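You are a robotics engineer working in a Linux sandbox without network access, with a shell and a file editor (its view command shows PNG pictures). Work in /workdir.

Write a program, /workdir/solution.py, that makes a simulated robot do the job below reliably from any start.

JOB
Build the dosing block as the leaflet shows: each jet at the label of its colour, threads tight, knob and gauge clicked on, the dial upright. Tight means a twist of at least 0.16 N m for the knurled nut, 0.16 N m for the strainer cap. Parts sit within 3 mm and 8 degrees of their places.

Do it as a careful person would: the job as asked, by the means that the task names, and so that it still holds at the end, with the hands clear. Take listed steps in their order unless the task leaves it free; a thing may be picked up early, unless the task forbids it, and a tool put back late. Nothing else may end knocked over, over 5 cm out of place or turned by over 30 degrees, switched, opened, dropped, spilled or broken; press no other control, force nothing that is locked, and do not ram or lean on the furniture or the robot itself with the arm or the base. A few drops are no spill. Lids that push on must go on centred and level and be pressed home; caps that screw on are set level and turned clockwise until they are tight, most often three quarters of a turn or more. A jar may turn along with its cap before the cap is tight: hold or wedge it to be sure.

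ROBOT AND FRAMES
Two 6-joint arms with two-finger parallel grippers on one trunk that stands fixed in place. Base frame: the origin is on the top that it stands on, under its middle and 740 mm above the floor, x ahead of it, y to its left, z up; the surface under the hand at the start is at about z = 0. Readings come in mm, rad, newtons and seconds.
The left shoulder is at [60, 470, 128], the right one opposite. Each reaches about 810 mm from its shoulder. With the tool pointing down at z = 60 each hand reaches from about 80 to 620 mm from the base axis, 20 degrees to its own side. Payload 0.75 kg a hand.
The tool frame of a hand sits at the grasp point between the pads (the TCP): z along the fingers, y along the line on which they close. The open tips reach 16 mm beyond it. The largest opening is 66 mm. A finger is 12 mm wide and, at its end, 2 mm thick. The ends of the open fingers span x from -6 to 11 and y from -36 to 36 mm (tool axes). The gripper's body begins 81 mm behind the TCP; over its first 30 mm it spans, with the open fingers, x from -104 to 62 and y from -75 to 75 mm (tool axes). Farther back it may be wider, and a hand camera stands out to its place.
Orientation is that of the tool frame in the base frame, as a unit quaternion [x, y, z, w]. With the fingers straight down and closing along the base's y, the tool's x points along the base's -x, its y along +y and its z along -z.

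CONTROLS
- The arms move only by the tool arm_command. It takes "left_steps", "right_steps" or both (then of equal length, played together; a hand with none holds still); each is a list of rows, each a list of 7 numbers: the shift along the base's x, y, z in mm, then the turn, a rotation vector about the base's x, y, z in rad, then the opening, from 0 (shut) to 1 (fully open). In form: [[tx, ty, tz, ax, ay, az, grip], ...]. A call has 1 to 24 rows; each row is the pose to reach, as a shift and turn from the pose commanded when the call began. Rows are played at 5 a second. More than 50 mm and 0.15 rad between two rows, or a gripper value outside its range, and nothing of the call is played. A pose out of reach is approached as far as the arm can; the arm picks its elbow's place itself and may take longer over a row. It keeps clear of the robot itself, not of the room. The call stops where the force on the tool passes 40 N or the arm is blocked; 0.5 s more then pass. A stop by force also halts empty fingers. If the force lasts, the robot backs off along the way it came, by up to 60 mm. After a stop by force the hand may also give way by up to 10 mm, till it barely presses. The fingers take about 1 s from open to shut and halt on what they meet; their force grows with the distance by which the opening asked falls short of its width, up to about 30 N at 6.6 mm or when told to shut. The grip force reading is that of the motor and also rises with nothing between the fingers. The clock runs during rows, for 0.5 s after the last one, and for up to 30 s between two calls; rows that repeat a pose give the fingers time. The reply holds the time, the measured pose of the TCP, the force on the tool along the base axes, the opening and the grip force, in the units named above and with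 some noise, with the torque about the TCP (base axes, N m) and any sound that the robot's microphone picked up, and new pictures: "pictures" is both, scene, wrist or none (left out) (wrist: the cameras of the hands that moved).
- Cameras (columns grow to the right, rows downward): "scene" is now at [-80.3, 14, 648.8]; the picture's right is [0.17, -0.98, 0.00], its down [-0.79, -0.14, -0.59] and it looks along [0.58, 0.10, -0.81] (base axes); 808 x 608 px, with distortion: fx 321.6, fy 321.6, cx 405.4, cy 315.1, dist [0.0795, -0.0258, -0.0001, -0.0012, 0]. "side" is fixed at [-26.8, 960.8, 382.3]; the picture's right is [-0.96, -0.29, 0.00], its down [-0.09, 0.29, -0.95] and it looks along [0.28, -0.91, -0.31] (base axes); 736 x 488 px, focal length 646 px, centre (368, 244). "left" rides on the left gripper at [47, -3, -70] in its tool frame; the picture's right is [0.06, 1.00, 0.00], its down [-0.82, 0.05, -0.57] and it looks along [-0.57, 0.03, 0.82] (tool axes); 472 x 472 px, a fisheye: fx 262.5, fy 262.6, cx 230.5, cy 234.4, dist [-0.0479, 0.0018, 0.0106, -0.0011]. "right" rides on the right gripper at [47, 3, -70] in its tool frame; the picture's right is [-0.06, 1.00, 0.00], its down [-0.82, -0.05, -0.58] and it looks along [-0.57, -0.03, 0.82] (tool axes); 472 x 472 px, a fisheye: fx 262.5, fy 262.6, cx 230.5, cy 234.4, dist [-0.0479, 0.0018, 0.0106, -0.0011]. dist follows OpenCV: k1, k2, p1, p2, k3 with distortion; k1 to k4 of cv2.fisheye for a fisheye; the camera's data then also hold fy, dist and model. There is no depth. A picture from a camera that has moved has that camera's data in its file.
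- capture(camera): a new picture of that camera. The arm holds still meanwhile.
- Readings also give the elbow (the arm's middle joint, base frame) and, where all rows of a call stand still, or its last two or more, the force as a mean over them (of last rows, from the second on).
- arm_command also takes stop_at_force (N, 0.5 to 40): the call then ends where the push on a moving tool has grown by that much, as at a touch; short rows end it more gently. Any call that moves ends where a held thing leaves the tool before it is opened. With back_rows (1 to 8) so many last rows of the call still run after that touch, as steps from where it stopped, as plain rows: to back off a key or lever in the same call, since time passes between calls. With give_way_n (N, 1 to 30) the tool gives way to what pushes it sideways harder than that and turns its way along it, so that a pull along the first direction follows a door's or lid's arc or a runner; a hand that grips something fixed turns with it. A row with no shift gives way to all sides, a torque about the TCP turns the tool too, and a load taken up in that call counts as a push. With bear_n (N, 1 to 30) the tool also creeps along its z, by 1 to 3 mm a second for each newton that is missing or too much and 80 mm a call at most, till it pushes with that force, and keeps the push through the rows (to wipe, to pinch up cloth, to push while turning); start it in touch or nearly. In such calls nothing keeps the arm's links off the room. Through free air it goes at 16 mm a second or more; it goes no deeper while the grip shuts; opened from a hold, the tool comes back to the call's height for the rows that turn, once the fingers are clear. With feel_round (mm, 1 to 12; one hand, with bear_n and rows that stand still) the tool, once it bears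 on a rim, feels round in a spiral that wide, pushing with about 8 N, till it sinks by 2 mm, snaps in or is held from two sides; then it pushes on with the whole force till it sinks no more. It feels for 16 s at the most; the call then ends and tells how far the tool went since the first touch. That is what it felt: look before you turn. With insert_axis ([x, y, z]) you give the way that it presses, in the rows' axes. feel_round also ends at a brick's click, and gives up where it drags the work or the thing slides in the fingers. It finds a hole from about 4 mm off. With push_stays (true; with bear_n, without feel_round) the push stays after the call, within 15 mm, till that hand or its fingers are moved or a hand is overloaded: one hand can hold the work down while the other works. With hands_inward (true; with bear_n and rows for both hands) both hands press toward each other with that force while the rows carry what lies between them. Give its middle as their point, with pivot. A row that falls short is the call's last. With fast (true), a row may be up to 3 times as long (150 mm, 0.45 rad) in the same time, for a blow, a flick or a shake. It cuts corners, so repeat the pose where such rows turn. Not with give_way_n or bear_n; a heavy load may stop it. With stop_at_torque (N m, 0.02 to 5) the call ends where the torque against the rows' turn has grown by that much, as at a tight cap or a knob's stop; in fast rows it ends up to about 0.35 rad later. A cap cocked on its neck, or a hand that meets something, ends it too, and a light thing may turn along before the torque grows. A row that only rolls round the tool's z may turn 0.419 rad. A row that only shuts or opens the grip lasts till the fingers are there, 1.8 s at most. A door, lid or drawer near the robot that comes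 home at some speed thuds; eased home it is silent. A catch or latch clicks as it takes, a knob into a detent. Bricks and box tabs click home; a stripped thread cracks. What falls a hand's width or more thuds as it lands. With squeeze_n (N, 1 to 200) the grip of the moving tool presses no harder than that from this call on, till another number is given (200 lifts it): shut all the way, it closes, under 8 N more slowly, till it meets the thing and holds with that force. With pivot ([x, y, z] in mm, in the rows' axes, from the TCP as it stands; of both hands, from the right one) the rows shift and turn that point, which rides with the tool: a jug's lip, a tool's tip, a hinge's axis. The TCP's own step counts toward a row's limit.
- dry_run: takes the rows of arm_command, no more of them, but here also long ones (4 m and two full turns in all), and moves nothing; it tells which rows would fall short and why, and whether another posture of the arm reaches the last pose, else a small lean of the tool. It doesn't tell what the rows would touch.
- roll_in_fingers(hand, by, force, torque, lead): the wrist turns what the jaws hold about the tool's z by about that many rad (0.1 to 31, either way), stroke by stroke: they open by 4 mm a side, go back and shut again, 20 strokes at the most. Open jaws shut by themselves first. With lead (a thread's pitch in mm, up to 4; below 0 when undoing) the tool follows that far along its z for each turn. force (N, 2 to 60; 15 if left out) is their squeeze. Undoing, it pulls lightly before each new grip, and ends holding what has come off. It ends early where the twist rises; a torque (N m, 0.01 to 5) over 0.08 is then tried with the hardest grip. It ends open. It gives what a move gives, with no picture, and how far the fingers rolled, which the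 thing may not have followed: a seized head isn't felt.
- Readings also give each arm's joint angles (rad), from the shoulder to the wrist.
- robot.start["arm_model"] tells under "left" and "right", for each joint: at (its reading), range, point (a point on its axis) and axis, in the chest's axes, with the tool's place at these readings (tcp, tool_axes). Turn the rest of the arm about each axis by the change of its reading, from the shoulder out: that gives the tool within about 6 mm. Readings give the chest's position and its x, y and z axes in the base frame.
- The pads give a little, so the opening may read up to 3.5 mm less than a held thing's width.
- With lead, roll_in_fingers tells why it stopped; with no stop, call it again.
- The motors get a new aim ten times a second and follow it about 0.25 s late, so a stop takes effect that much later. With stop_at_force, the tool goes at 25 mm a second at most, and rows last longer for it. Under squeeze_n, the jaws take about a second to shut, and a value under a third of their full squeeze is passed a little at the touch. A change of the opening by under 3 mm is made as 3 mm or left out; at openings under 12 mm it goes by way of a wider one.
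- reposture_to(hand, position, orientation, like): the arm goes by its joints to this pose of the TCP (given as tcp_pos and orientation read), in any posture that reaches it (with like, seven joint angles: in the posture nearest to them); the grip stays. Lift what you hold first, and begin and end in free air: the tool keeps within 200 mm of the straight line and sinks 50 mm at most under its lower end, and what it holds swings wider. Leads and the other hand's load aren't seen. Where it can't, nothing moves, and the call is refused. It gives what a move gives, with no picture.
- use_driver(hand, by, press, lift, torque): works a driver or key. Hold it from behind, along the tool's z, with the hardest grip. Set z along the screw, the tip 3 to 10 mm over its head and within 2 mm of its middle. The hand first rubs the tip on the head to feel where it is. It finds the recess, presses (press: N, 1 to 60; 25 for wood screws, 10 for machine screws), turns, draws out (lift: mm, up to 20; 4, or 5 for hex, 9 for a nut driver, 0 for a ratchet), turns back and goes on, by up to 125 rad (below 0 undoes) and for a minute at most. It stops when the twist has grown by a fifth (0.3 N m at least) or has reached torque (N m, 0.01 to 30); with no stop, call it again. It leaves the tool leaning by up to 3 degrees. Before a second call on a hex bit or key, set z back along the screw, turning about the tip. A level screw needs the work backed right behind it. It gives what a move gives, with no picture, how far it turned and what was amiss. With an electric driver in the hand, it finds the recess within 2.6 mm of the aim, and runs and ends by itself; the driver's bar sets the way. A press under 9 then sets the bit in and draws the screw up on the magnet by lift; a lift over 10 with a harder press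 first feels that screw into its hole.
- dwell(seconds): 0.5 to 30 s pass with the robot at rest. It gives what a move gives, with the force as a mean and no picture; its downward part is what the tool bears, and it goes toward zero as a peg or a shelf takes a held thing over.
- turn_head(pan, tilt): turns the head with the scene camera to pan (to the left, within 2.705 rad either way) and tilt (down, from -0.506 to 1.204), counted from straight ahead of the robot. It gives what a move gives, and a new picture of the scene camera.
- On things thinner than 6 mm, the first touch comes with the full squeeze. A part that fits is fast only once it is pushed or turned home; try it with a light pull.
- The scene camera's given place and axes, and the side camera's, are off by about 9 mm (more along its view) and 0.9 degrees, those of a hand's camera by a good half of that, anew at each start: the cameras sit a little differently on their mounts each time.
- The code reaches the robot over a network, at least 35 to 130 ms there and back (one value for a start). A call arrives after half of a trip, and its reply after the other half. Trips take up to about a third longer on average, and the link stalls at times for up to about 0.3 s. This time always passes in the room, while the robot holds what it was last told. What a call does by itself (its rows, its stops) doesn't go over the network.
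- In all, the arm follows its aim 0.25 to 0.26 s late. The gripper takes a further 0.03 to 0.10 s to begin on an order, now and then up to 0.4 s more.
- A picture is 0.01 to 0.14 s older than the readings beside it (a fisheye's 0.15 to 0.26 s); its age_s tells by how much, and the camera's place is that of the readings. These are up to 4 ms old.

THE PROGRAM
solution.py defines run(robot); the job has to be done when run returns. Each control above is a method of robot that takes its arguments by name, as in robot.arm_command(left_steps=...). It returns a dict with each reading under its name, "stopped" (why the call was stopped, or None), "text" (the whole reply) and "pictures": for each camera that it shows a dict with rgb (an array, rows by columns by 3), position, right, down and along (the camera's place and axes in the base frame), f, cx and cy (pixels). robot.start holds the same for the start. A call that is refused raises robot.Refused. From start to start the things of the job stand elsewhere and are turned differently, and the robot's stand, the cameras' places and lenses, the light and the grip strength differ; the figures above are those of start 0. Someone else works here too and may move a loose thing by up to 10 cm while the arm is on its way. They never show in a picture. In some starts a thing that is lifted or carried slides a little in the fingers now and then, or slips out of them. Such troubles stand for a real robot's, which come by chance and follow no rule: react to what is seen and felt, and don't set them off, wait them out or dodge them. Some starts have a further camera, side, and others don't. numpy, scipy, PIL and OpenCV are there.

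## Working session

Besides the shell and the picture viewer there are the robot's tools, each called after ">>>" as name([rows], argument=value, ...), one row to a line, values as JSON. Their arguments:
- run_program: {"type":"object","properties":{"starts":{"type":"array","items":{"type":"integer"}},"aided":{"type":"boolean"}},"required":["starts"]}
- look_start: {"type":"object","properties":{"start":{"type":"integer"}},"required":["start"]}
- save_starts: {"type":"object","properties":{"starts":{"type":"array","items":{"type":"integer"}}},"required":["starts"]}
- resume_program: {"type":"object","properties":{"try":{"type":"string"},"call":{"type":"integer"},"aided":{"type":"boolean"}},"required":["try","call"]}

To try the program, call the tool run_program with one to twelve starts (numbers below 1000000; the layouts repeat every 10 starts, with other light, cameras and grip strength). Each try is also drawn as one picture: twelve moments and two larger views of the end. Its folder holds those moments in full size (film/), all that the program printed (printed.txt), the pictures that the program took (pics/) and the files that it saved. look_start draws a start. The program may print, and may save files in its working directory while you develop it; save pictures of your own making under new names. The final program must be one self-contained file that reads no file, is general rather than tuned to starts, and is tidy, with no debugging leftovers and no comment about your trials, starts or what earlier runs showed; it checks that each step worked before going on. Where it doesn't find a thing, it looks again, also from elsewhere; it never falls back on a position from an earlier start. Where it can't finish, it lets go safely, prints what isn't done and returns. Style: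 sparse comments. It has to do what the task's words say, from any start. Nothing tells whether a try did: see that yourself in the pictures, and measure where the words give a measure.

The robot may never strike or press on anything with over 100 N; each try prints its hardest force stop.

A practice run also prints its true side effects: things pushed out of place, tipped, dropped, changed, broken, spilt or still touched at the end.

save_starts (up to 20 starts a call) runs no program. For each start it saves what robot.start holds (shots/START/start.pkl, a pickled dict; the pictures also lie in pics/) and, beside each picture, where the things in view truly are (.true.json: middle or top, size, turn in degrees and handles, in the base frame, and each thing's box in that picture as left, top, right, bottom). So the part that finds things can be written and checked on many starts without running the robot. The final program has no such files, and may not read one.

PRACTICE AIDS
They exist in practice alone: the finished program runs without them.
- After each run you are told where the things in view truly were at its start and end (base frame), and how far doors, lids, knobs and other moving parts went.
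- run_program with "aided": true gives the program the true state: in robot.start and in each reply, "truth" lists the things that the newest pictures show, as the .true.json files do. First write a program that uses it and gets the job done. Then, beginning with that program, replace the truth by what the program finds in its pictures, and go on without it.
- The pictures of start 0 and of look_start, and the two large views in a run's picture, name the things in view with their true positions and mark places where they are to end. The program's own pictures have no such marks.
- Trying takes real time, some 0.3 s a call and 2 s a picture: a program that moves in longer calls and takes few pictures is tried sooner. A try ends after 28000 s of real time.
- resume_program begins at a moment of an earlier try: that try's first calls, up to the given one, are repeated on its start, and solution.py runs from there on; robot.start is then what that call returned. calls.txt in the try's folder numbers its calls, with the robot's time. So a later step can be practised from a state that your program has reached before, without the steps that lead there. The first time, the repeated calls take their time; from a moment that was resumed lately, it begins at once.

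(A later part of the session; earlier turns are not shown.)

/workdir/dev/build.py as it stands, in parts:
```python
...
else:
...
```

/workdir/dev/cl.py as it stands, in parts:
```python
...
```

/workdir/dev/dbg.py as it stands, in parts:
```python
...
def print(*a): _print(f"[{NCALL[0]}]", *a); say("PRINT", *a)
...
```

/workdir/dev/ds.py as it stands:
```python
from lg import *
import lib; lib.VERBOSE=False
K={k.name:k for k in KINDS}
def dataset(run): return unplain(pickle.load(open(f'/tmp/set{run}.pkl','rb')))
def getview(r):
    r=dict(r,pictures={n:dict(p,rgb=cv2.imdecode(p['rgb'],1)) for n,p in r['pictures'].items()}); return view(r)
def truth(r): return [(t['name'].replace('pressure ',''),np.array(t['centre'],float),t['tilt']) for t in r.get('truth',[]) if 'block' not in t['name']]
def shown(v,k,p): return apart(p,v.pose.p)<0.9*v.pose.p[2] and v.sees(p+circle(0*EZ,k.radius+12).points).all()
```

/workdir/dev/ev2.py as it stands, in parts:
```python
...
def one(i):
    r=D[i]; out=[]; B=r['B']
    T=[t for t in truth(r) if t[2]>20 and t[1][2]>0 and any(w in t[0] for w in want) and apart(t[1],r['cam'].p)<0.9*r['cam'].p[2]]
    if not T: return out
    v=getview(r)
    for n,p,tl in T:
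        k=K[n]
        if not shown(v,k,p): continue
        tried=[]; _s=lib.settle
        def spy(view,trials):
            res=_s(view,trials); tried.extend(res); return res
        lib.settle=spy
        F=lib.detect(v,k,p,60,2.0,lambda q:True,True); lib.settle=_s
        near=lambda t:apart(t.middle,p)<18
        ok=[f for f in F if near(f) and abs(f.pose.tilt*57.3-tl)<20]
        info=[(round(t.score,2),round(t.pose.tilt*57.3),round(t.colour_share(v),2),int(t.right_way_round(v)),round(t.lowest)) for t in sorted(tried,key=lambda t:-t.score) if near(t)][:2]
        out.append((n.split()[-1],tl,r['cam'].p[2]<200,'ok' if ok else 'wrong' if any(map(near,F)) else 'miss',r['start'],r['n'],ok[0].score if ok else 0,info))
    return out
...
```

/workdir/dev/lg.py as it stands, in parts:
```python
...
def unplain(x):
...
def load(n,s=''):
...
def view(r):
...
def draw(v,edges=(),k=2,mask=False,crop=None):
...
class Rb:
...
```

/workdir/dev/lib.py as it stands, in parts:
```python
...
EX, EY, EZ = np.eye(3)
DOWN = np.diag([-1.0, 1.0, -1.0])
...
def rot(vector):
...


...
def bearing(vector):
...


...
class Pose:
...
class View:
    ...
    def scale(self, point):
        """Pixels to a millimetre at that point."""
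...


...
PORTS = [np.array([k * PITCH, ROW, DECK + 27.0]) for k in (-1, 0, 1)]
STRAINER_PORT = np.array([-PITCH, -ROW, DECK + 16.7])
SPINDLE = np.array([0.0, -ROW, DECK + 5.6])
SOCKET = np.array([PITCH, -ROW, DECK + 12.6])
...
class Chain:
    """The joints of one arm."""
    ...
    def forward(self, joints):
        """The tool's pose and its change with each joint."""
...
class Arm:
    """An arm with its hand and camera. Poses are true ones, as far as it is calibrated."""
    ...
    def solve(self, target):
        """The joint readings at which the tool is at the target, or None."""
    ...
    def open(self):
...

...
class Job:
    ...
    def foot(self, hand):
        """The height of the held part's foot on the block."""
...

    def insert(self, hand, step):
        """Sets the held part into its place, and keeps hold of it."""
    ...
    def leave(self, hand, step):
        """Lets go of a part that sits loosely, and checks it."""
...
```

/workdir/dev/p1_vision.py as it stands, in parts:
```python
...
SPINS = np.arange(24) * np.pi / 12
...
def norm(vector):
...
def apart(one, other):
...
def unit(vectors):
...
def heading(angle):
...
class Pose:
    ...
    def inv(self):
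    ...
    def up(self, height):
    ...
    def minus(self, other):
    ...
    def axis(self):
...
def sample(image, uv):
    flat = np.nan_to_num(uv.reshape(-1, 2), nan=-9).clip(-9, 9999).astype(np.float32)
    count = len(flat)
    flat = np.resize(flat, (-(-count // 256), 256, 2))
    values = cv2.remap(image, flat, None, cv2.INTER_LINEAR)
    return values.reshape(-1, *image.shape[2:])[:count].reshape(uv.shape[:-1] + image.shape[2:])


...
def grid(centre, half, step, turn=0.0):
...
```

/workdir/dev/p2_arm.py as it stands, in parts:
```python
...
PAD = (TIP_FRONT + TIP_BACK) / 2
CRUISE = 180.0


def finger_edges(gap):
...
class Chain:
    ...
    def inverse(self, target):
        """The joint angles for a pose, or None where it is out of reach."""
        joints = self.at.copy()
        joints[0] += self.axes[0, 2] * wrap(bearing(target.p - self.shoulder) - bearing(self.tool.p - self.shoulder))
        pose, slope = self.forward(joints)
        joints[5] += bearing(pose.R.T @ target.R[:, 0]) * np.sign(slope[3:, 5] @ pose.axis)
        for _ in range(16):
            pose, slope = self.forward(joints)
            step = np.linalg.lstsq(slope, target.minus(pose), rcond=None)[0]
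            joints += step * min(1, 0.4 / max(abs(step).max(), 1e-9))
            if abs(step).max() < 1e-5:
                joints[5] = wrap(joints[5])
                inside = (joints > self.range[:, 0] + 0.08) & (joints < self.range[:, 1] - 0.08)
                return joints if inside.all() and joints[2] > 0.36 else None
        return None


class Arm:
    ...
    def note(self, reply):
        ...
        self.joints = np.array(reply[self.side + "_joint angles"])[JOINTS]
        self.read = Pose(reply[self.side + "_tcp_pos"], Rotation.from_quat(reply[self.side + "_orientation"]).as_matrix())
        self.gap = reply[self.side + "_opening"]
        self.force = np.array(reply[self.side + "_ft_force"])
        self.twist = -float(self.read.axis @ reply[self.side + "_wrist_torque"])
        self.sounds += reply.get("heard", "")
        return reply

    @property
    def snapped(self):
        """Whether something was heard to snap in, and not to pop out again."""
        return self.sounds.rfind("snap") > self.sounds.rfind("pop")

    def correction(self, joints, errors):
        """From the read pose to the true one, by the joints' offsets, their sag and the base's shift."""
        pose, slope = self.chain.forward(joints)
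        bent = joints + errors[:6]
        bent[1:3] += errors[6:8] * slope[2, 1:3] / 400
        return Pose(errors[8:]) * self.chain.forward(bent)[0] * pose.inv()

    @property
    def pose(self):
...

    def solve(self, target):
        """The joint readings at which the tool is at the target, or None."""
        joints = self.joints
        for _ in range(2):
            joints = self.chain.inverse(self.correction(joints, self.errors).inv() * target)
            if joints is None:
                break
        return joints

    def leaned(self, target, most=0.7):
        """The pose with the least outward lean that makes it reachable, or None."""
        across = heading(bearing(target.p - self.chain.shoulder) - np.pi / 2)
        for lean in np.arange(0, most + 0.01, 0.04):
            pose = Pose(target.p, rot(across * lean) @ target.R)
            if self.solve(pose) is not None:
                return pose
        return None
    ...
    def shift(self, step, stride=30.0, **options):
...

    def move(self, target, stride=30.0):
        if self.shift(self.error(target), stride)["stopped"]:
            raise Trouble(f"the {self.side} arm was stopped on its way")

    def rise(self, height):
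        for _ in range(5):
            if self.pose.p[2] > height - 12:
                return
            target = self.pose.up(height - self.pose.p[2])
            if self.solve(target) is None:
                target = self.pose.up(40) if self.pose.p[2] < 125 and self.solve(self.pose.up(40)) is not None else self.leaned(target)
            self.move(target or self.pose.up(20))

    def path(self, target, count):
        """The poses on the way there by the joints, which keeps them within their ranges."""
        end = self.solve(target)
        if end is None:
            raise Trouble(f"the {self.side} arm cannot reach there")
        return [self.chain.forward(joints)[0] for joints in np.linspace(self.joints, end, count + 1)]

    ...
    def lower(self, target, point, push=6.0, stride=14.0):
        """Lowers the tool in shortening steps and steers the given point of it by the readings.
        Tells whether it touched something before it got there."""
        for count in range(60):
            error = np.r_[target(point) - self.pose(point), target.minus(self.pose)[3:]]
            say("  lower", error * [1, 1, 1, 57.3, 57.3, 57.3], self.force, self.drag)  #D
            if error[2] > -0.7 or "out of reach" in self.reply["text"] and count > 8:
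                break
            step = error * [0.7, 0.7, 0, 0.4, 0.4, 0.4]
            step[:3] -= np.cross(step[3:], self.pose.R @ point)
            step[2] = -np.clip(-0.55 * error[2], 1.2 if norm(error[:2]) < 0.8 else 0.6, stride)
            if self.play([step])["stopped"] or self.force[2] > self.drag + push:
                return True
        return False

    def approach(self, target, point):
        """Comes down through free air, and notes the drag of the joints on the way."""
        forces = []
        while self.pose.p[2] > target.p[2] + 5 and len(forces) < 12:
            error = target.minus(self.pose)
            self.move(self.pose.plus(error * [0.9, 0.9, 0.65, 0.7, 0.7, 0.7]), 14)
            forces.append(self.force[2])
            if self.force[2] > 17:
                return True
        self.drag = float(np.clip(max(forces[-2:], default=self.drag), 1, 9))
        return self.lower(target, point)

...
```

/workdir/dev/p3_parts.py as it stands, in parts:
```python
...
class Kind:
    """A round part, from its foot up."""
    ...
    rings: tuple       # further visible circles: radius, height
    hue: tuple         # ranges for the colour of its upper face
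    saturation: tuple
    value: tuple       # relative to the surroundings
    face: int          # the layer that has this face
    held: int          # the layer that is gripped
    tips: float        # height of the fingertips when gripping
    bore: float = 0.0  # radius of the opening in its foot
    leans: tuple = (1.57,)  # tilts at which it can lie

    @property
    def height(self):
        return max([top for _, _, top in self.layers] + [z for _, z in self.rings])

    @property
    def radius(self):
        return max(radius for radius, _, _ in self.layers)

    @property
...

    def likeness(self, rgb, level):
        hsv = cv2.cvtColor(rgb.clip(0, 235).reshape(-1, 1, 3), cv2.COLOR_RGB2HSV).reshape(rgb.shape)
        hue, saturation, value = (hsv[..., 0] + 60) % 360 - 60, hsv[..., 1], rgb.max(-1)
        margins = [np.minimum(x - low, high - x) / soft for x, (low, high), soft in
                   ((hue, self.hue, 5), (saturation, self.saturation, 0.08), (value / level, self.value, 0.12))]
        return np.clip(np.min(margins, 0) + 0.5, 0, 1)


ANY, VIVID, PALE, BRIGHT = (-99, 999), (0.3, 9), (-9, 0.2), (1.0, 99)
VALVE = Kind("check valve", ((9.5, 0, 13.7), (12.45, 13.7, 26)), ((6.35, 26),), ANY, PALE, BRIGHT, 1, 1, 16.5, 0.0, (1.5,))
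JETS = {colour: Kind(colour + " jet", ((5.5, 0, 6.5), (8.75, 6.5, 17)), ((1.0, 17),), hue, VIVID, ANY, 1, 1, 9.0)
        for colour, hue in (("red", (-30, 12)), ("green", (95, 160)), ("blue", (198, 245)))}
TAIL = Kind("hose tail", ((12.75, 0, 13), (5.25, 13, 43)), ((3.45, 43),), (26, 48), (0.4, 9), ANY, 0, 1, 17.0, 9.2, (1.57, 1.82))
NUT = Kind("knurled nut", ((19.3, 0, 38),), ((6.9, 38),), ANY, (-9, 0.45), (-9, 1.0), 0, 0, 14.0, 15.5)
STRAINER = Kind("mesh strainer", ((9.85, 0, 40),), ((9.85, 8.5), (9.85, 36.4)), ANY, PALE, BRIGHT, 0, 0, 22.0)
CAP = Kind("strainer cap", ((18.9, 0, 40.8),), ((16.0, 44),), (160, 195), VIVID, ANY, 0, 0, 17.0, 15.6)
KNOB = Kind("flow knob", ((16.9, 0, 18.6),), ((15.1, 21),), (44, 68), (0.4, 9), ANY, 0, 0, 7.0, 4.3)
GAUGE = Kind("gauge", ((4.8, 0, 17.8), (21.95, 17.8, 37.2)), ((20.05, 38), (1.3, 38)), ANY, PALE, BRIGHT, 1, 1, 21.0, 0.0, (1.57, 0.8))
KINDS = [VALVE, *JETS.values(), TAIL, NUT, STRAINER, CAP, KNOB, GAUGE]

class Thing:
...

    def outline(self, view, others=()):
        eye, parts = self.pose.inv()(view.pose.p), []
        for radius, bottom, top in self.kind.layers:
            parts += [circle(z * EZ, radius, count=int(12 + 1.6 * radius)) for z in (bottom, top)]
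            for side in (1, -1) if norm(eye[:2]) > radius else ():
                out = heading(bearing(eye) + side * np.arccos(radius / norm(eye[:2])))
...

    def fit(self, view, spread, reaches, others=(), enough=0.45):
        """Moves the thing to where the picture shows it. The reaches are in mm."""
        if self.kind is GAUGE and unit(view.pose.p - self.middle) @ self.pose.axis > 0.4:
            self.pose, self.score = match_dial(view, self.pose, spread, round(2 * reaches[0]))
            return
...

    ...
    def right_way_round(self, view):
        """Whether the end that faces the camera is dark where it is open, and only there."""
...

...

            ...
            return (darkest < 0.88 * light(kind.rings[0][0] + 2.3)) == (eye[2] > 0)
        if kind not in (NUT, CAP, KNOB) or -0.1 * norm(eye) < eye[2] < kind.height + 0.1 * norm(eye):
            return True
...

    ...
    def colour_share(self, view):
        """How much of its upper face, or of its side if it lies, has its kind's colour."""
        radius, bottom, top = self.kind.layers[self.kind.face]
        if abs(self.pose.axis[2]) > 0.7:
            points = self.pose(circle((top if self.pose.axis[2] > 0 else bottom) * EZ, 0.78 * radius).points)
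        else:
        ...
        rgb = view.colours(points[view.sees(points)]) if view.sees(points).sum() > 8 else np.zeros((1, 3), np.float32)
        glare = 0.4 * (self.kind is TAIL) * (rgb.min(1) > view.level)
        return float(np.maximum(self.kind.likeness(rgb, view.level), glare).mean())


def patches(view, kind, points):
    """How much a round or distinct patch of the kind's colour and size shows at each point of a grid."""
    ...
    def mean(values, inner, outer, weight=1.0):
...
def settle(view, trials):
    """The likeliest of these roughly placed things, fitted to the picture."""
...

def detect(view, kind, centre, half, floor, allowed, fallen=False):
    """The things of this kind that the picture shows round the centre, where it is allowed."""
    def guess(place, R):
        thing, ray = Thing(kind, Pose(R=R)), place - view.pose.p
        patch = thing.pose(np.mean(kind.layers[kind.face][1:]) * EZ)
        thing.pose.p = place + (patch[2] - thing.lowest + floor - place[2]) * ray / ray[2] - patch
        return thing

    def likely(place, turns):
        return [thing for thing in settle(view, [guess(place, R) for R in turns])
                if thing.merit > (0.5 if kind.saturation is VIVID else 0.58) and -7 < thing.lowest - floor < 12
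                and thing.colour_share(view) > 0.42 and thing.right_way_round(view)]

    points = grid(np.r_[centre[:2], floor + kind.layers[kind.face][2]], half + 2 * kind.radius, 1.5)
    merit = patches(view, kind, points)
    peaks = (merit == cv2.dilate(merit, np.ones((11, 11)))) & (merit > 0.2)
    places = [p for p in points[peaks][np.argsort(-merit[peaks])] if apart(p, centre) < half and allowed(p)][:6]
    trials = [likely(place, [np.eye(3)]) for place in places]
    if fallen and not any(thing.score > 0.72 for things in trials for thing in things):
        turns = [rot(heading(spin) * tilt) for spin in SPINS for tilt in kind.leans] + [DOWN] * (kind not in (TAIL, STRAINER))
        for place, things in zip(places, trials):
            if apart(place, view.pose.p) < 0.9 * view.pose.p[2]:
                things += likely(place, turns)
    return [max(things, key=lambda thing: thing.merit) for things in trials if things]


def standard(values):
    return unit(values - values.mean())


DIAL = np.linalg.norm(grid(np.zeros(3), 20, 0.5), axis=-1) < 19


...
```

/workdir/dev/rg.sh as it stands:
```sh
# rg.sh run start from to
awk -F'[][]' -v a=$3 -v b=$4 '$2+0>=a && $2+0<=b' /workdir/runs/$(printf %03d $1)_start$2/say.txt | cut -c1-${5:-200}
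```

View /tmp/a.png

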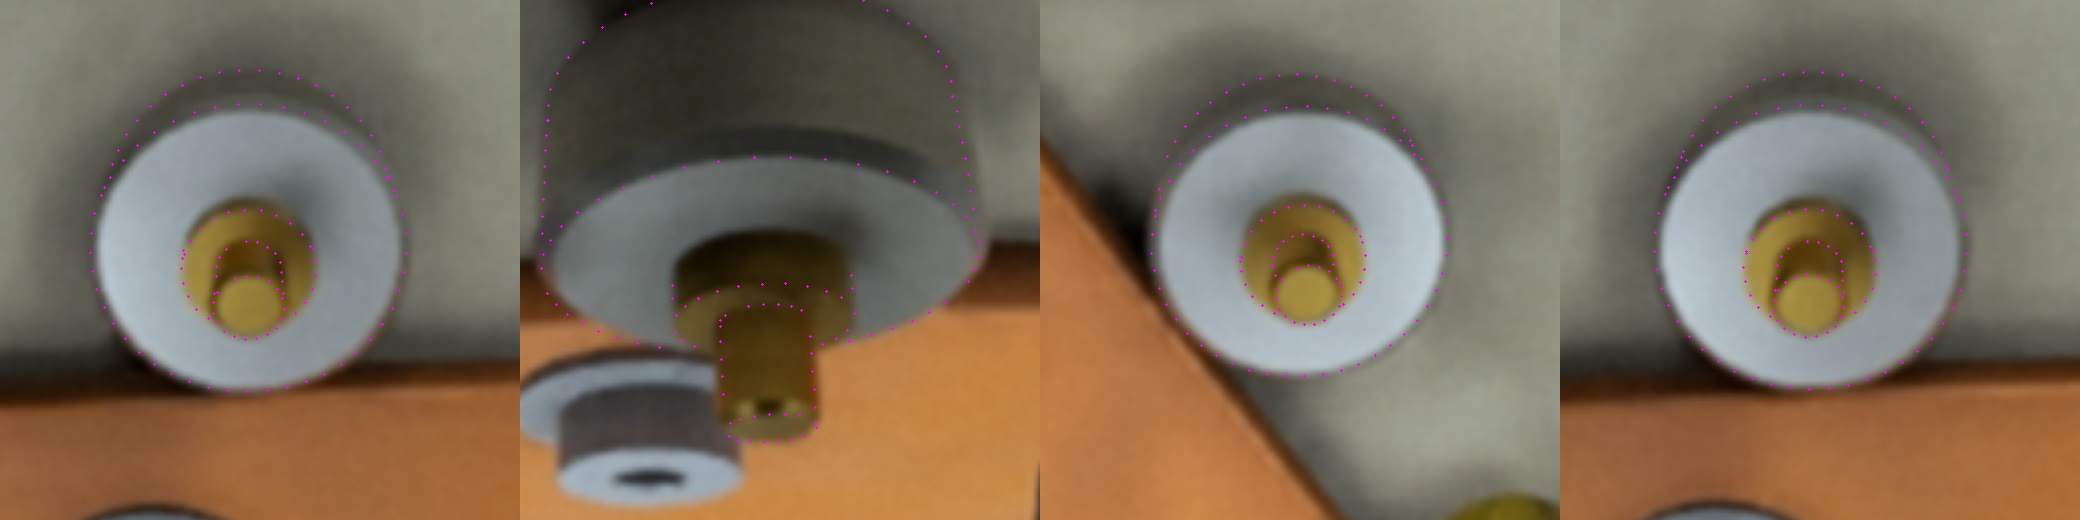

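```bash
cd /workdir/dev; python cl.py 25 33 1018-1072 | cut -c1-170; bash rg.sh 25 33 1000 1072 140 | grep -v lower | tail -20
```

```text
1018 l 17 [-3  1  6] p [318  67 195] ax [ 0.   0.1 -1. ] q [ 1.   0.5  1.  -0.1  1.8 -0. ] gap 66.0 F [-6 11 -5]  
1019 l 2 [0 0 0] p [318  67 196] ax [ 0.   0.1 -1. ] q [ 1.   0.5  1.  -0.1  1.8 -0. ] gap 66.0 F [-6 10 -5]  
1020 l 1 [ 0 -1 24] p [318  67 218] ax [ 0.   0.1 -1. ] q [ 1.   0.5  0.9 -0.1  1.8 -0. ] gap 66.0 F [-6 11 -5]  
1021 l 15 [ -8 411  11] p [309 473 232] ax [-0.  0. -1.] q [ 0.  -0.3  1.9 -0.   1.6  0. ] gap 66.0 F [6 0 3]  
1022 r 14 [ 98 370 -57] p [416 -92 176] ax [-0.  0. -1.] q [ 0.8  0.6  0.8  0.   1.7 -0.4] gap 63.4 F [-12 -12  -5]  
1023 r 3 [  2   3 -87] p [419 -91  95] ax [-0.  0. -1.] q [ 0.8  0.6  1.1  0.   1.4 -0.5] gap 63.4 F [2 2 4]  
1024 r 2 [0 0 0] p [419 -91  94] ax [-0.  0. -1.] q [ 0.8  0.6  1.1  0.   1.4 -0.5] gap 63.4 F [2 2 4]  
1025 r 3 [ 3 -1 88] p [423 -90 176] ax [-0.  0. -1.] q [ 0.8  0.7  0.7  0.   1.7 -0.5] gap 63.4 F [-12 -11  -6]  
1026 r 17 [-106  146    5] p [318  55 182] ax [ 0.   0.2 -1. ] q [ 1.1  0.9  0.2  0.   1.8 -2.1] gap 63.4 F [-1 -3  0]  
1027 r 3 [ -2   1 -64] p [317  57 117] ax [ 0.   0.1 -1. ] q [ 1.1  0.9  0.4  0.   1.7 -2.2] gap 63.4 F [ -8 -15  -4]  
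1028 r 2 [0 0 0] p [317  58 117] ax [ 0.   0.1 -1. ] q [ 1.1  1.   0.4  0.   1.7 -2.2] gap 63.4 F [ -7 -14  -4]  
1029 r 3 [ 2  0 65] p [319  58 162] ax [ 0.   0.2 -1. ] q [ 1.1  0.9  0.4  0.   1.7 -2.2] gap 63.4 F [ 2  4 -2]  
1030 r 1 [ 1  0 20] p [319  59 197] ax [ 0.1  0.2 -1. ] q [ 1.1  0.9  0.3  0.   1.8 -2.2] gap 63.4 F [-3 -4 -2]  
1031 r 1 [ 1  0 24] p [321  60 213] ax [ 0.1  0.3 -1. ] q [ 1.1  0.8  0.4  0.   1.6 -2.2] gap 63.4 F [ 9 16  6]  
1032 r 20 [  76 -436   43] p [ 401 -376  271] ax [ 0.  0. -1.] q [ 0.3 -0.   1.5 -0.   1.7 -0.5] gap 63.4 F [8 3 4]  
1033 r 6 [-77 -88 -25] p [ 321 -466  249] ax [-0. -0. -1.] q [ 0.  -0.3  1.8 -0.   1.7 -0. ] gap 63.4 F [7 0 3]  
1034 l 20 [  26 -533  -57] p [335 -58 171] ax [ 0.1 -0.2 -1. ] q [ 1.1  0.8  0.5 -0.   1.6  0. ] gap 66.0 F [-8 15 -5]  
1035 l 3 [  1   4 -84] p [337 -53  91] ax [ 0.1 -0.1 -1. ] q [ 1.1  0.9  0.5 -0.   1.6  0. ] gap 66.0 F [ 1 -3  3]  
1036 l 2 [0 0 0] p [337 -53  90] ax [ 0.1 -0.1 -1. ] q [ 1.1  0.9  0.5 -0.   1.6  0.1] gap 66.0 F [ 1 -1  2]  
1038 l 3 [0 0 0] p [337 -53  89] ax [ 0.1 -0.1 -1. ] q [ 1.1  0.9  0.5 -0.   1.6  0.1] gap 34.1 F [0 0 3]  
1039 l 3 [ -2  -4 -30] p [336 -56  54] ax [ 0.1 -0.1 -1. ] q [ 1.1  0.9  0.7 -0.   1.5  0.1] gap 34.1 F [ 4 -9  2]  
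1040 l 1 [-1 -2 -7] p [334 -55  34] ax [ 0.1 -0.1 -1. ] q [ 1.1  0.9  0.7 -0.   1.4  0.1] gap 34.1 F [ 10 -20   0]  
1041 l 3 [0 0 0] p [334 -56  34] ax [ 0.1 -0.1 -1. ] q [ 1.1  0.9  0.7 -0.   1.4  0.1] gap 18.5 F [  8 -16   0]  
1042 l 4 [-1 -3 45] p [335 -61  91] ax [ 0.1 -0.1 -1. ] q [ 1.1  0.9  0.5 -0.   1.6  0.1] gap 18.5 F [-5 12 -2]  
1043 l 2 [ 0 -2 36] p [332 -64 126] ax [ 0.1 -0.1 -1. ] q [ 1.1  1.   0.3 -0.   1.7  0.1] gap 18.5 F [-1  3  2]  
1044 l 3 [0 0 0] p [332 -63 121] ax [ 0.1 -0.1 -1. ] q [ 1.1  1.   0.3 -0.   1.7  0.1] gap 66.0 F [-3  5  1]  
1045 l 3 [0 0 0] p [332 -63 121] ax [ 0.1 -0.1 -1. ] q [ 1.1  1.   0.2 -0.   1.8  0.1] gap 0.0 F [-2  3  1]  
1046 l 3 [0 0 0] p [332 -63 121] ax [ 0.1 -0.1 -1. ] q [ 1.1  1.   0.2 -0.1  1.8  0.1] gap 0.0 F [-1  3  2]  
1047 l 3 [0 0 0] p [332 -63 121] ax [ 0.1 -0.1 -1. ] q [ 1.1  1.   0.2 -0.1  1.8  0.1] gap 12.0 F [-1  2  2]  
1048 l 2 [-1 -3 56] p [332 -72 177] ax [ 0.2 -0.2 -1. ] q [ 1.1  1.   0.1 -0.1  1.8  0.1] gap 12.0 F [  8 -16  10]  
1049 l 2 [ 0 -2 38] p [329 -65 148] ax [ 0.1 -0.1 -1. ] q [ 1.1  1.   0.1 -0.1  1.8  0.1] gap 12.0 F [ 13 -25  13]  the force on the tool pas
1050 l 1 [ 0 -2 28] p [330 -68 147] ax [ 0.1 -0.1 -1. ] q [ 1.1  1.   0.2 -0.1  1.8  0.1] gap 12.0 F [  9 -19   4]  
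1051 l 1 [ 0 -2 30] p [331 -72 181] ax [ 0.2 -0.2 -1. ] q [ 1.1  1.   0.2 -0.1  1.7  0.1] gap 12.0 F [ 10 -22   6]  
1052 l 2 [ 0 -2 35] p [331 -72 181] ax [ 0.2 -0.2 -1. ] q [ 1.1  1.   0.2 -0.1  1.7  0.1] gap 12.0 F [  8 -17   4]  
1053 l 2 [ 0 -2 34] p [331 -76 200] ax [ 0.2 -0.3 -0.9] q [ 1.1  1.   0.2 -0.1  1.7  0.1] gap 12.0 F [  9 -19   6]  
1054 l 1 [ 0 -1 15] p [332 -77 212] ax [ 0.2 -0.3 -0.9] q [ 1.1  0.9  0.1 -0.1  1.7  0.1] gap 12.0 F [ 16 -32  18]  
1055 l 20 [  0 541  26] p [406  26 175] ax [ 0.1 -0.  -1. ] q [ 0.9  1.   0.2 -0.1  1.9  0. ] gap 12.0 F [-2  0  1]  the arm was blocked; the 
1056 l 2 [ 0 -3 43] p [406  28 160] ax [ 0.  0. -1.] q [ 0.9  1.   0.2 -0.1  2.   0. ] gap 12.0 F [-1 -1  1]  the arm was blocked; the 
1057 l 1 [ 0 -1 18] p [404  32 148] ax [ 0.   0.1 -1. ] q [ 0.9  1.   0.2 -0.1  2.   0. ] gap 12.0 F [ 14 -18  11]  
1058 l 2 [ 0 -2 31] p [390  49  98] ax [-0.1  0.2 -1. ] q [ 0.9  1.1  0.2 -0.1  2.1  0. ] gap 12.0 F [-11  14  -3]  the arm was blocked; the 
1059 l 3 [ 0 -5 82] p [398  40 173] ax [ 0.   0.1 -1. ] q [ 0.9  1.   0.2 -0.1  2.   0. ] gap 12.0 F [ 2 -1 -3]  
1060 l 2 [ 0 -3 46] p [394  37 193] ax [ 0.1  0.  -1. ] q [ 0.9  0.9  0.2 -0.1  2.   0. ] gap 12.0 F [ 18 -24  11]  
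1061 l 1 [ 0 -2 25] p [392  41 191] ax [ 0.  0. -1.] q [ 0.9  0.9  0.2 -0.1  2.   0. ] gap 12.0 F [ 4 -4  4]  
1062 l 1 [ 0 -2 28] p [395  38 189] ax [ 0.  0. -1.] q [ 0.9  0.9  0.2 -0.1  2.   0. ] gap 12.0 F [ 13 -18   9]  
1063 l 1 [ 0 -2 29] p [392  41 180] ax [ 0.   0.1 -1. ] q [ 0.9  0.9  0.2 -0.1  2.   0. ] gap 12.0 F [-1  2  1]  the arm was blocked; the 
1064 l 2 [ 0 -2 39] p [394  39 187] ax [ 0.   0.1 -1. ] q [ 0.9  0.9  0.2 -0.1  2.   0. ] gap 12.0 F [-3  4 -6]  
1065 l 2 [ 0 -2 31] p [396  35 206] ax [ 0.1 -0.  -1. ] q [ 0.9  0.9  0.2 -0.1  2.   0. ] gap 12.0 F [ 18 -24  11]  
1066 l 16 [-86 444  23] p [445 128 227] ax [-0.   0.1 -1. ] q [ 0.8  0.9  0.2 -0.1  2.1  0. ] gap 12.0 F [-6  5 -2]  the arm was blocked; the 
1067 l 13 [-135  350    2] p [456 139 186] ax [-0.1  0.2 -1. ] q [ 0.7  0.9  0.2 -0.1  2.2 -0. ] gap 12.0 F [-24  22 -17]  the force on the tool pas
1068 l 2 [ 1 -2 34] p [458 140 128] ax [-0.2  0.2 -1. ] q [ 0.7  1.   0.2 -0.1  2.2 -0. ] gap 12.0 F [-11  11 -11]  the force on the tool pas
1069 l 2 [ 1 -3 53] p [458 139 118] ax [-0.2  0.3 -1. ] q [ 0.7  1.   0.3 -0.1  2.1 -0. ] gap 12.0 F [-60  54 -30]  the force on the tool pas
1070 l 3 [ 1 -4 63] p [456 141  70] ax [-0.2  0.3 -0.9] q [ 0.7  1.2  0.2 -0.1  2.2 -0. ] gap 12.0 F [-14  14   0]  the force on the tool pas
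1071 l 4 [  2  -7 112] p [458 143  72] ax [-0.2  0.3 -0.9] q [ 0.7  1.1  0.3 -0.1  2.1 -0.1] gap 12.0 F [-92  85 -18]  the force on the tool pas
1072 l 4 [  2  -7 110] p [460 144  73] ax [-0.2  0.3 -0.9] q [ 0.7  1.1  0.3 -0.1  2.1 -0.1] gap 12.0 F [-42  40  -6]  the arm was blocked (hand
[1063] SHORT
[1063] PRINT attempt 6: the left arm was stopped on its way
[1063] PRINT SKIPPED mesh strainer
[1063] checkpoint 13
[1065] SHORT
[1066] STOPPED stopped in row 6 (left hand): the arm was blocked; the commanded pose is now the measured one
[1066] PRINT attempt 1: the left arm was stopped on its way
[1067] STOPPED stopped in row 3 (left hand): the force on the tool passed its limit at 40 N (the readings are from after the stop); the comm
[1067] PRINT attempt 2: the left arm was stopped on its way
[1068] STOPPED stopped in row 2 (left hand): the force on the tool passed its limit at 40 N (the readings are from after the stop); the comm
[1068] PRINT attempt 3: the left arm was stopped on its way
[1069] STOPPED stopped in row 2 (left hand): the force on the tool passed its limit at 40 N (the readings are from after the stop); the comm
[1069] PRINT attempt 4: the left arm was stopped on its way
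[1070] STOPPED stopped in row 2 (left hand): the force on the tool passed its limit at 40 N (the readings are from after the stop); the comm
[1070] PRINT attempt 5: the left arm was stopped on its way
[1071] STOPPED stopped in row 2 (left hand): the force on the tool passed its limit at 40 N (the readings are from after the stop); the comm
[1071] PRINT attempt 6: the left arm was stopped on its way
[1071] PRINT SKIPPED strainer cap
[1072] STOPPED stopped in row 1 (left hand): the arm was blocked (hand on something outside); the commanded pose is now the measured one
[1072] PRINT not done: strainer cap, gauge, flow knob
```

```bash
cd /workdir/dev; export OMP_NUM_THREADS=1 OPENBLAS_NUM_THREADS=1; cat > e1.py <<'E'
from lg import *
import pickle
L=unplain(pickle.load(open('/workdir/runs/025_start33/log.pkl','rb')))
c=Chain(L[0],'left'); print(c.range, c.points, c.at)
for q in np.arange(0,1.0,0.1):
    j=np.array([1.1,0.9,q,0,1.7,0]); p,s=c.forward(j); print(round(q,1), round(np.linalg.det(s)/1e6,2), p.p.round())
import glob
for d in sorted(glob.glob('/workdir/runs/023_*')):
    L=pickle.load(open(d+'/log.pkl','rb'))
    for s in ('left','right'):
        Q=[(r[s+'_joint angles'][3],r['n'],np.round(r[s+'_tcp_pos']).astype(int).tolist()) for r in L if 'left_tcp_pos' in r]
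        print(d[-7:],s,min(Q),sum(q[0]<0.45 for q in Q),end=' | ')
    print()
E
python e1.py
```

```text
[[-3.05  3.05]
 [-1.82  1.22]
 [ 0.03  3.11]
 [-3.05  3.05]
 [-1.83  2.2 ]
 [-3.05  3.05]] [[ 60.2 469.8  79.9]
 [ 60.2 469.8 127.9]
 [ 55.9 470.8 433.8]
 [246.4 426.1 475.3]
 [341.6 403.8 496.1]
 [340.3 403.9 391.4]] [ 0.23 -0.21  1.57  0.    1.79  0.23]
0.0 -8.97 [337. -74. 283.]
0.1 -4.55 [337. -74. 249.]
0.2 0.22 [335. -71. 216.]
0.3 5.24 [332. -65. 182.]
0.4 10.38 [328. -56. 150.]
0.5 15.5 [322. -44. 119.]
0.6 20.47 [314. -29.  90.]
0.7 25.17 [305. -12.  62.]
0.8 29.47 [295.   8.  36.]
0.9 33.26 [284.  29.  12.]
start30 left (0.346, 588, [137, -74, 197]) 10 | start30 right (0.264, 41, [304, 71, 182]) 5 | 
start31 left (0.284, 383, [404, 20, 154]) 17 | start31 right (0.236, 39, [360, 59, 174]) 7 | 
start32 left (0.236, 905, [161, -121, 107]) 31 | start32 right (0.463, 42, [289, 81, 180]) 0 | 
start33 left (0.288, 824, [333, -62, 173]) 5 | start33 right (0.265, 40, [335, 92, 182]) 14 | 
start34 left (0.232, 1172, [231, -161, 176]) 16 | start34 right (0.374, 47, [270, 95, 192]) 5 | 
start35 left (0.222, 1064, [193, -166, 78]) 20 | start35 right (0.223, 40, [321, 66, 176]) 8 | 
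start36 left (0.351, 731, [144, -77, 187]) 11 | start36 right (0.241, 41, [265, 77, 172]) 4 | 
start37 left (0.223, 811, [376, 6, 140]) 31 | start37 right (0.358, 35, [286, 83, 150]) 3 | 
start38 left (0.258, 1112, [176, -111, 43]) 15 | start38 right (0.208, 41, [330, 66, 178]) 11 | 
start39 left (0.375, 434, [422, 45, 224]) 34 | start39 right (0.258, 41, [294, 75, 172]) 11 | 
```

```bash
cd /workdir/dev; export OMP_NUM_THREADS=1 OPENBLAS_NUM_THREADS=1; cat > e2.py <<'E'
from lg import *
import pickle,glob,lib
src=open('lib.py').read()
for d in sorted(glob.glob('/workdir/runs/023_*')):
    L=unplain(pickle.load(open(d+'/log.pkl','rb')))
    B=[r['block'] for r in L if 'block' in r][-1]; E={s:[r['errors'] for r in L if r.get('side')==s][-1] for s in ('left','right')}
    out=[]
    for s in ('left',):
        a=Arm(Rb(L[0]),s); a.errors=E[s]
        for site,zs in [*((p,(100,150)) for p in PORTS),(STRAINER_PORT,(80,135)),(SPINDLE,(65,100)),(SOCKET,(75,105))]:
            qs=[]
            for z in zs:
                p=B([*site[:2],z]); j=a.solve(Pose(p,rot(bearing(p-a.chain.shoulder)*EZ)@DOWN)); qs.append(0 if j is None else round(j[2],2))
            out.append(f'{qs[0]:.2f}/{qs[1]:.2f}')
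    print(d[-2:],B.p[:2].round(),round(bearing(B.R[:,0])*57.3),*out)
E
python e2.py
```

```text
30 [304. 107.] -167 1.20/1.08 1.38/1.27 1.48/1.37 1.59/1.48 1.77/1.72 1.85/1.80
31 [369.  96.] -95 1.43/1.31 1.14/1.01 0.66/0.00 1.73/1.63 1.50/1.44 1.14/1.07
32 [300.  96.] -164 1.18/1.05 1.34/1.22 1.41/1.30 1.59/1.48 1.75/1.69 1.80/1.75
33 [362. 144.] -85 1.67/1.56 1.41/1.29 1.04/0.88 1.92/1.82 1.69/1.63 1.35/1.29
34 [281. 116.] -3 1.94/1.84 1.78/1.67 1.55/1.44 1.71/1.60 1.57/1.51 1.31/1.25
35 [332.  98.] -173 1.00/0.84 1.27/1.14 1.44/1.32 1.42/1.30 1.66/1.61 1.80/1.75
36 [268.  99.] 178 1.23/1.10 1.46/1.34 1.61/1.50 1.57/1.46 1.81/1.75 1.94/1.89
37 [332.  72.] -86 1.55/1.43 1.21/1.07 0.63/0.00 1.77/1.67 1.48/1.42 1.04/0.96
38 [342.  89.] -95 1.51/1.40 1.23/1.10 0.77/0.52 1.80/1.69 1.56/1.50 1.18/1.12
39 [311. 114.] 7 1.86/1.75 1.72/1.61 1.52/1.41 1.59/1.48 1.47/1.41 1.24/1.18
```

```bash
cd /workdir/dev; mkdir -p bak25; cp p*.py bak25/; python - <<'E'
import re
def sub(f,a,b,n=1):
    s=open(f).read(); assert s.count(a)>=1,(f,a); assert n!=1 or s.count(a)==1,(f,a,s.count(a)); open(f,'w').write(s.replace(a,b))
f='p1_vision.py'
sub(f,"""    count = len(flat)
    flat = np.resize(flat, (-(-count // 256), 256, 2))""","""    count = len(flat)
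    flat = np.resize(flat, (count // 256 + 1, 256, 2))""")
f='p2_arm.py'
sub(f,"CRUISE = 180.0\n","CRUISE = 180.0\nBENT, TAUT, STRAIGHT = 0.65, 0.45, 0.3  # least angles of the elbow: in free moves, in fine work, and ever\n")
sub(f,"inside.all() and joints[2] > 0.36 else None","inside.all() and joints[2] > STRAIGHT else None")
sub(f,'''    def solve(self, target):
        """The joint readings at which the tool is at the target, or None."""
        joints = self.joints
        for _ in range(2):
            joints = self.chain.inverse(self.correction(joints, self.errors).inv() * target)
            if joints is None:
                break
        return joints

    def leaned(self, target, most=0.7):
        """The pose with the least outward lean that makes it reachable, or None."""
        across = heading(bearing(target.p - self.chain.shoulder) - np.pi / 2)
        for lean in np.arange(0, most + 0.01, 0.04):
            pose = Pose(target.p, rot(across * lean) @ target.R)
            if self.solve(pose) is not None:
''','''    def solve(self, target, elbow=BENT):
        """The joint readings at which the tool is at the target, or None."""
        joints = np.r_[self.joints[:2], max(elbow, self.joints[2]), self.joints[3:]]
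        for _ in range(2):
            joints = self.chain.inverse(self.correction(joints, self.errors).inv() * target)
            if joints is None:
                return None
        return joints if joints[2] > elbow else None

    def leaned(self, target, most=0.7, elbow=BENT):
        """The pose with the least outward lean that makes it reachable, or None."""
        across = heading(bearing(target.p - self.chain.shoulder) - np.pi / 2)
        for lean in np.arange(0, most + 0.01, 0.03):
            pose = Pose(target.p, rot(across * lean) @ target.R)
            if self.solve(pose, elbow) is not None:
''')
sub(f,"joints = np.r_[self.joints[:2], max(elbow, self.joints[2]), self.joints[3:]]\n","joints = self.joints\n")
sub(f,'''    def move(self, target, stride=30.0):
        if self.shift(self.error(target), stride)["stopped"]:
''','''    def move(self, target, stride=30.0, elbow=BENT):
        """Goes straight to the target, and leans the tool as far as the elbow needs it."""
        if self.shift(self.error(self.leaned(target, elbow=elbow) or target), stride)["stopped"]:
''')
sub(f,'''        for _ in range(5):
            if self.pose.p[2] > height - 12:
                return
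            target = self.pose.up(height - self.pose.p[2])
            if self.solve(target) is None:
                target = self.pose.up(40) if self.pose.p[2] < 125 and self.solve(self.pose.up(40)) is not None else self.leaned(target)
            self.move(target or self.pose.up(20))
''','''        self.bend_elbow()
        for _ in range(3):
            if self.pose.p[2] < height - 12:
                self.move(self.pose.up(height - self.pose.p[2]))

    def bend_elbow(self):
        """Gets the arm out of its stretched posture, which straight moves cannot leave."""
        target = self.leaned(self.pose.up(20), elbow=0.9) if self.joints[2] < STRAIGHT else None
        if target:
            joints = self.solve(target)
            pose = self.chain.forward(joints)[0]
            self.note(self.robot.reposture_to(hand=self.side, position=pose.p.tolist(), like=np.insert(joints, 2, 0).tolist(),
                                              orientation=Rotation.from_matrix(pose.R).as_quat().tolist()))
''')
sub(f,"        end = self.solve(target)\n","        end = self.solve(target, TAUT)\n")
sub(f,'''            error = np.r_[target(point) - self.pose(point), target.minus(self.pose)[3:]]
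''','''            level = self.leaned(target.up(self.pose.p[2] - target.p[2]), 0.2, TAUT) or target
            error = np.r_[target(point) - self.pose(point), level.minus(self.pose)[3:]]
''')
sub(f,"[0.9, 0.9, 0.65, 0.7, 0.7, 0.7]), 14)","[0.9, 0.9, 0.65, 0.7, 0.7, 0.7]), 14, TAUT)")

f='p3_parts.py'
sub(f,"    leans: tuple = (1.57,)  # tilts at which it can lie\n","    leans: tuple = (1.57,)  # tilts at which it can lie\n    side: object = None     # the piece whose colour tells it when it has fallen\n")
sub(f,'''    def likeness(self''','''    @property
    def slack(self):
        """A tilt from which it safely rocks back onto its foot."""
        return 0.4 * np.arctan(2 * self.layers[0][0] / self.height)

    def likeness(self''')
sub(f,"16.5, 0.0, (1.5,))","16.5, 0.0, (1.4, 1.57))")
sub(f,"ANY, VIVID, PALE, BRIGHT = (-99, 999), (0.3, 9), (-9, 0.2), (1.0, 99)\n","ANY, VIVID, PALE, BRIGHT = (-99, 999), (0.3, 9), (-9, 0.2), (1.0, 99)\nBRASS = (26, 48)\n")
sub(f,"((3.45, 43),), (26, 48), (0.4, 9)","((3.45, 43),), BRASS, (0.4, 9)")
sub(f,"((9.85, 8.5), (9.85, 36.4)), ANY, PALE, BRIGHT, 0, 0, 22.0)","((9.85, 8.5), (9.85, 36.4)), ANY, PALE, BRIGHT, 0, 0, 22.0,\n                side=Kind(\"band\", ((9.85, 0, 8.5),), (), ANY, PALE, (0.85, 99), 0, 0, 0.0))")
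sub(f,'''GAUGE = Kind("gauge", ((4.8, 0, 17.8), (21.95, 17.8, 37.2)), ((20.05, 38), (1.3, 38)), ANY, PALE, BRIGHT, 1, 1, 21.0, 0.0, (1.57, 0.8))''',
'''GAUGE = Kind("gauge", ((4.45, 0, 11.2), (8.95, 11.2, 17), (21.95, 18.8, 37.2)), ((20.9, 17), (20.05, 38), (1.3, 38)),
             ANY, PALE, BRIGHT, 2, 2, 21.0, 0.0, (1.57, 0.8), Kind("stem", ((6.5, 0, 17),), (), BRASS, (0.4, 9), ANY, 0, 0, 0.0))''')
sub(f,'''    def outline(self, view, others=()):
        eye, parts''','''    def shows_dial(self, view):
        return self.kind is GAUGE and unit(view.pose.p - self.middle) @ self.pose.axis > 0.4

    def outline(self, view, others=()):
        eye, parts''')
sub(f,"        if self.kind is GAUGE and unit(view.pose.p - self.middle) @ self.pose.axis > 0.4:\n            self.pose","        if self.shows_dial(view):\n            self.pose")
sub(f,"-0.1 * norm(eye) < eye[2] < kind.height + 0.1 * norm(eye)","-0.3 * norm(eye) < eye[2] < kind.height + 0.3 * norm(eye)")
sub(f,'''        radius, bottom, top = self.kind.layers[self.kind.face]
        if abs(self.pose.axis[2]) > 0.7:
''','''        face_up = self.pose.tilt < 0.2 or self.shows_dial(view)
        kind = self.kind if face_up else self.kind.side or self.kind
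        radius, bottom, top = kind.layers[kind.face]
        if face_up or abs(self.pose.axis[2]) > 0.9:
''')
sub(f,'''        glare = 0.4 * (self.kind is TAIL) * (rgb.min(1) > view.level)
        return float(np.maximum(self.kind.likeness(rgb, view.level), glare).mean())''','''        glare = 0.4 * (kind.hue is BRASS) * (rgb.min(1) > view.level)
        return float(np.maximum(kind.likeness(rgb, view.level), glare).mean())''')
s=open(f).read(); a=s.index("def detect("); b=s.index("def standard(")
s=s[:a]+'''def detect(view, kind, centre, half, floor, allowed, fallen=False):
    """The things of this kind that the picture shows round the centre, where it is allowed."""
    def places(piece, height):
        points = grid(np.r_[centre[:2], floor + height], half + 2 * kind.radius, 1.5)
        merit = patches(view, piece, points)
        peaks = (merit == cv2.dilate(merit, np.ones((11, 11)))) & (merit > 0.2)
        return [(piece, p) for p in points[peaks][np.argsort(-merit[peaks])] if apart(p, centre) < half and allowed(p)][:6]

    def guess(piece, place, R):
        thing, ray = Thing(kind, Pose(R=R)), place - view.pose.p
        patch = thing.pose(np.mean(piece.layers[piece.face][1:]) * EZ)
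        thing.pose.p = place + (patch[2] - thing.lowest + floor - place[2]) * ray / ray[2] - patch
        return thing

    def likely(candidates, turns, least):
        return [thing for piece, place in candidates for thing in settle(view, [guess(piece, place, R) for R in turns])
                if thing.merit > least and -7 < thing.lowest - floor < 12
                and thing.colour_share(view) > 0.42 and thing.right_way_round(view)]

    least = 0.5 if kind.saturation is VIVID else 0.58
    candidates = places(kind, kind.layers[kind.face][2])
    found = likely(candidates, [np.eye(3)], least)
    if fallen:
        candidates += places(kind.side, kind.radius) if kind.side else []
        candidates = [(piece, place) for piece, place in candidates if apart(place, view.pose.p) < 0.9 * view.pose.p[2]]
        for tilts, ends, doubt in ((kind.leans, [DOWN] * (kind not in (TAIL, STRAINER)), 0), (PROPPED, [], 0.05)):
            if not any(thing.score > 0.72 for thing in found):
                found += likely(candidates, [rot(heading(spin) * tilt) for spin in SPINS for tilt in tilts] + ends, least + doubt)
    return found


'''+s[b:]
s=s.replace("KINDS = [VALVE","PROPPED = (0.5, 1.1, 2.05, 2.65)  # further tilts, of a thing that leans on something\nKINDS = [VALVE")
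open(f,'w').write(s)
E
python build.py lib; export OMP_NUM_THREADS=1 OPENBLAS_NUM_THREADS=1
sed -i 's/F=lib.detect(v,k,p,60,2.0,lambda q:True,True); lib.settle=_s/F=lib.detect(v,k,p,60,2.0,lambda q:True,True); lib.settle=_s; F=sorted([f for f in F if apart(f.middle,p)<18],key=lambda f:-f.merit)[:1]/' ev2.py
time timeout 500 python ev2.py 25 valve jet tail nut strainer cap knob
```

```text
1762 lines
cap lie far {'ok': 4} [0.73 0.8  0.85]
cap lie near {'ok': 9, 'miss': 1} [0.7  0.75 0.78]
     miss 30 1068 t 90 [(0.61, 108, 1.0, 1, 3), (0.53, 68, 1.0, 1, 2)]
cap inv far {'ok': 4} [0.88 0.95 0.99]
cap inv near {'ok': 4} [0.68 0.7  0.78]
jet lie far {'wrong': 5, 'ok': 11} [0.65 0.79 0.86]
     wrong 30 306 t 64 [(0.75, 28, 0.1, 1, 2), (0.68, 150, 0.0, 1, 2)]
     wrong 30 312 t 64 [(0.75, 32, 0.06, 1, 2), (0.73, 20, 0.5, 1, 1)]
     wrong 33 474 t 90 [(0.84, 0, 1.0, 1, 2)]
jet lie near {'wrong': 3, 'miss': 2, 'ok': 16} [0.75 0.81 0.85]
     wrong 30 309 t 64 [(0.62, 26, 0.57, 1, 5), (0.61, 24, 0.68, 1, 4)]
     miss 30 314 t 64 [(0.58, 31, 0.12, 0, 4), (0.55, 92, 0.99, 1, 0)]
     wrong 30 317 t 64 [(0.6, 88, 0.71, 1, 4), (0.56, 27, 0.56, 0, 0)]
jet inv far {'wrong': 2} [0. 0. 0.]
     wrong 38 245 t 180 [(0.73, 1, 1.0, 1, 0)]
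     wrong 38 251 t 180 [(0.77, 28, 0.24, 1, 2), (0.77, 27, 0.19, 1, 2)]
jet inv near {'wrong': 2} [0. 0. 0.]
     wrong 38 248 t 180 [(0.81, 26, 1.0, 1, 3), (0.79, 24, 1.0, 1, 3)]
     wrong 38 253 t 180 [(0.78, 28, 0.88, 1, 4), (0.77, 26, 0.96, 1, 4)]
knob lie far {'ok': 3} [0.73 0.74 0.76]
knob lie near {'ok': 6} [0.73 0.73 0.78]
nut lie far {'ok': 6} [0.69 0.78 0.8 ]
nut lie near {'ok': 4} [0.67 0.68 0.77]
nut inv far {'ok': 2} [0.98 0.98 0.98]
nut inv near {'ok': 2} [0.75 0.76 0.78]
strainer lie far {'ok': 12, 'miss': 12} [0.64 0.69 0.82]
     miss 32 1225 t 90 [(0.62, 152, 1.0, 1, 2), (0.62, 152, 1.0, 1, 2)]
     miss 32 1256 t 90 []
     miss 32 1313 t 90 [(0.56, 153, 1.0, 1, 1), (0.55, 62, 1.0, 1, 3)]
strainer lie near {'ok': 9, 'miss': 1} [0.64 0.71 0.74]
     miss 32 1753 t 90 [(0.61, 90, 0.99, 1, 0), (0.53, 91, 0.78, 1, -1)]
tail lie far {'miss': 5, 'ok': 21} [0.69 0.72 0.78]
     miss 31 541 t 105 [(0.57, 90, 0.51, 1, 3), (0.54, 89, 0.63, 1, 1)]
     miss 31 1561 t 105 [(0.61, 94, 0.46, 1, 1), (0.57, 96, 0.92, 1, 1)]
     miss 33 474 t 31 [(0.64, 32, 0.5, 1, 4), (0.51, 157, 0.62, 1, -1)]
tail lie near {'ok': 42, 'miss': 7} [0.67 0.74 0.77]
     miss 31 557 t 105 [(0.47, 91, 0.91, 1, -1), (0.4, 107, 1.0, 1, 2)]
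     miss 31 572 t 105 [(0.52, 108, 1.0, 1, 1), (0.48, 117, 0.78, 1, 4)]
     miss 32 444 t 105 [(0.63, 92, 1.0, 1, 4), (0.49, 105, 1.0, 1, 0)]
valve lie far {'ok': 3} [0.81 0.82 0.84]
valve lie near {'ok': 4} [0.64 0.67 0.7 ]
valve inv far {'miss': 1, 'ok': 1} [0.87 0.87 0.87]
     miss 34 147 t 180 [(0.71, 1, 1.0, 1, -6)]
valve inv near {'miss': 1, 'ok': 1} [0.87 0.87 0.87]
     miss 34 130 t 180 [(0.4, 1, 1.0, 0, -3)]
real	1m14.305s
user	2m23.892s
sys	0m1.261s
```

```bash
cd /workdir/dev; export OMP_NUM_THREADS=1 OPENBLAS_NUM_THREADS=1; cat > sh5.py <<'E'
# sh5.py run st:n:kind ... crops with best hypotheses
from ds import *
D=dataset(int(sys.argv[1])); ims=[]
for a in sys.argv[2:]:
    st,n,w=a.split(':'); r=[r for r in D if r['start']==int(st) and r['n']==int(n)][0]; v=getview(r)
    nm,p,tl=sorted([t for t in truth(r) if w in t[0]],key=lambda t:-t[2])[0]
    tried=[]; _s=lib.settle
    def spy(view,trials):
        res=_s(view,trials); tried.extend(res); return res
    lib.settle=spy; F=lib.detect(v,K[nm],p,60,2.0,lambda q:True,True); lib.settle=_s
    T=sorted([t for t in tried if apart(t.middle,p)<18],key=lambda t:(abs(t.pose.tilt*57.3-tl)>20,-t.score))[:1]
    h=int(max(18,0.75*K[nm].height*v.scale(p))); k=max(2,round(120/h))
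    a1=cv2.resize(draw(v,[],k=k,crop=(p,h)),(240,240)); b=cv2.resize(draw(v,[t.outline(v) for t in T],k=k,crop=(p,h)),(240,240))
    cv2.putText(a1,f"{a} t{tl}",(3,12),0,.45,(255,255,0),1); cv2.putText(b,str([(round(t.score,2),round(t.pose.tilt*57.3)) for t in T]),(3,12),0,.45,(255,255,0),1); ims.append(np.vstack([a1,b]))
while len(ims)%6: ims.append(ims[0]*0)
cv2.imwrite('/tmp/a.png',np.vstack([np.hstack(ims[i:i+6]) for i in range(0,len(ims),6)])[...,::-1])
E
python sh5.py 25 38:248:jet 38:253:jet 30:309:jet 34:130:valve 34:147:valve 31:557:tail 31:572:tail 32:444:tail 32:1256:strainer 32:1225:strainer 32:1753:strainer 30:1068:cap
```

```text
(no output)
```

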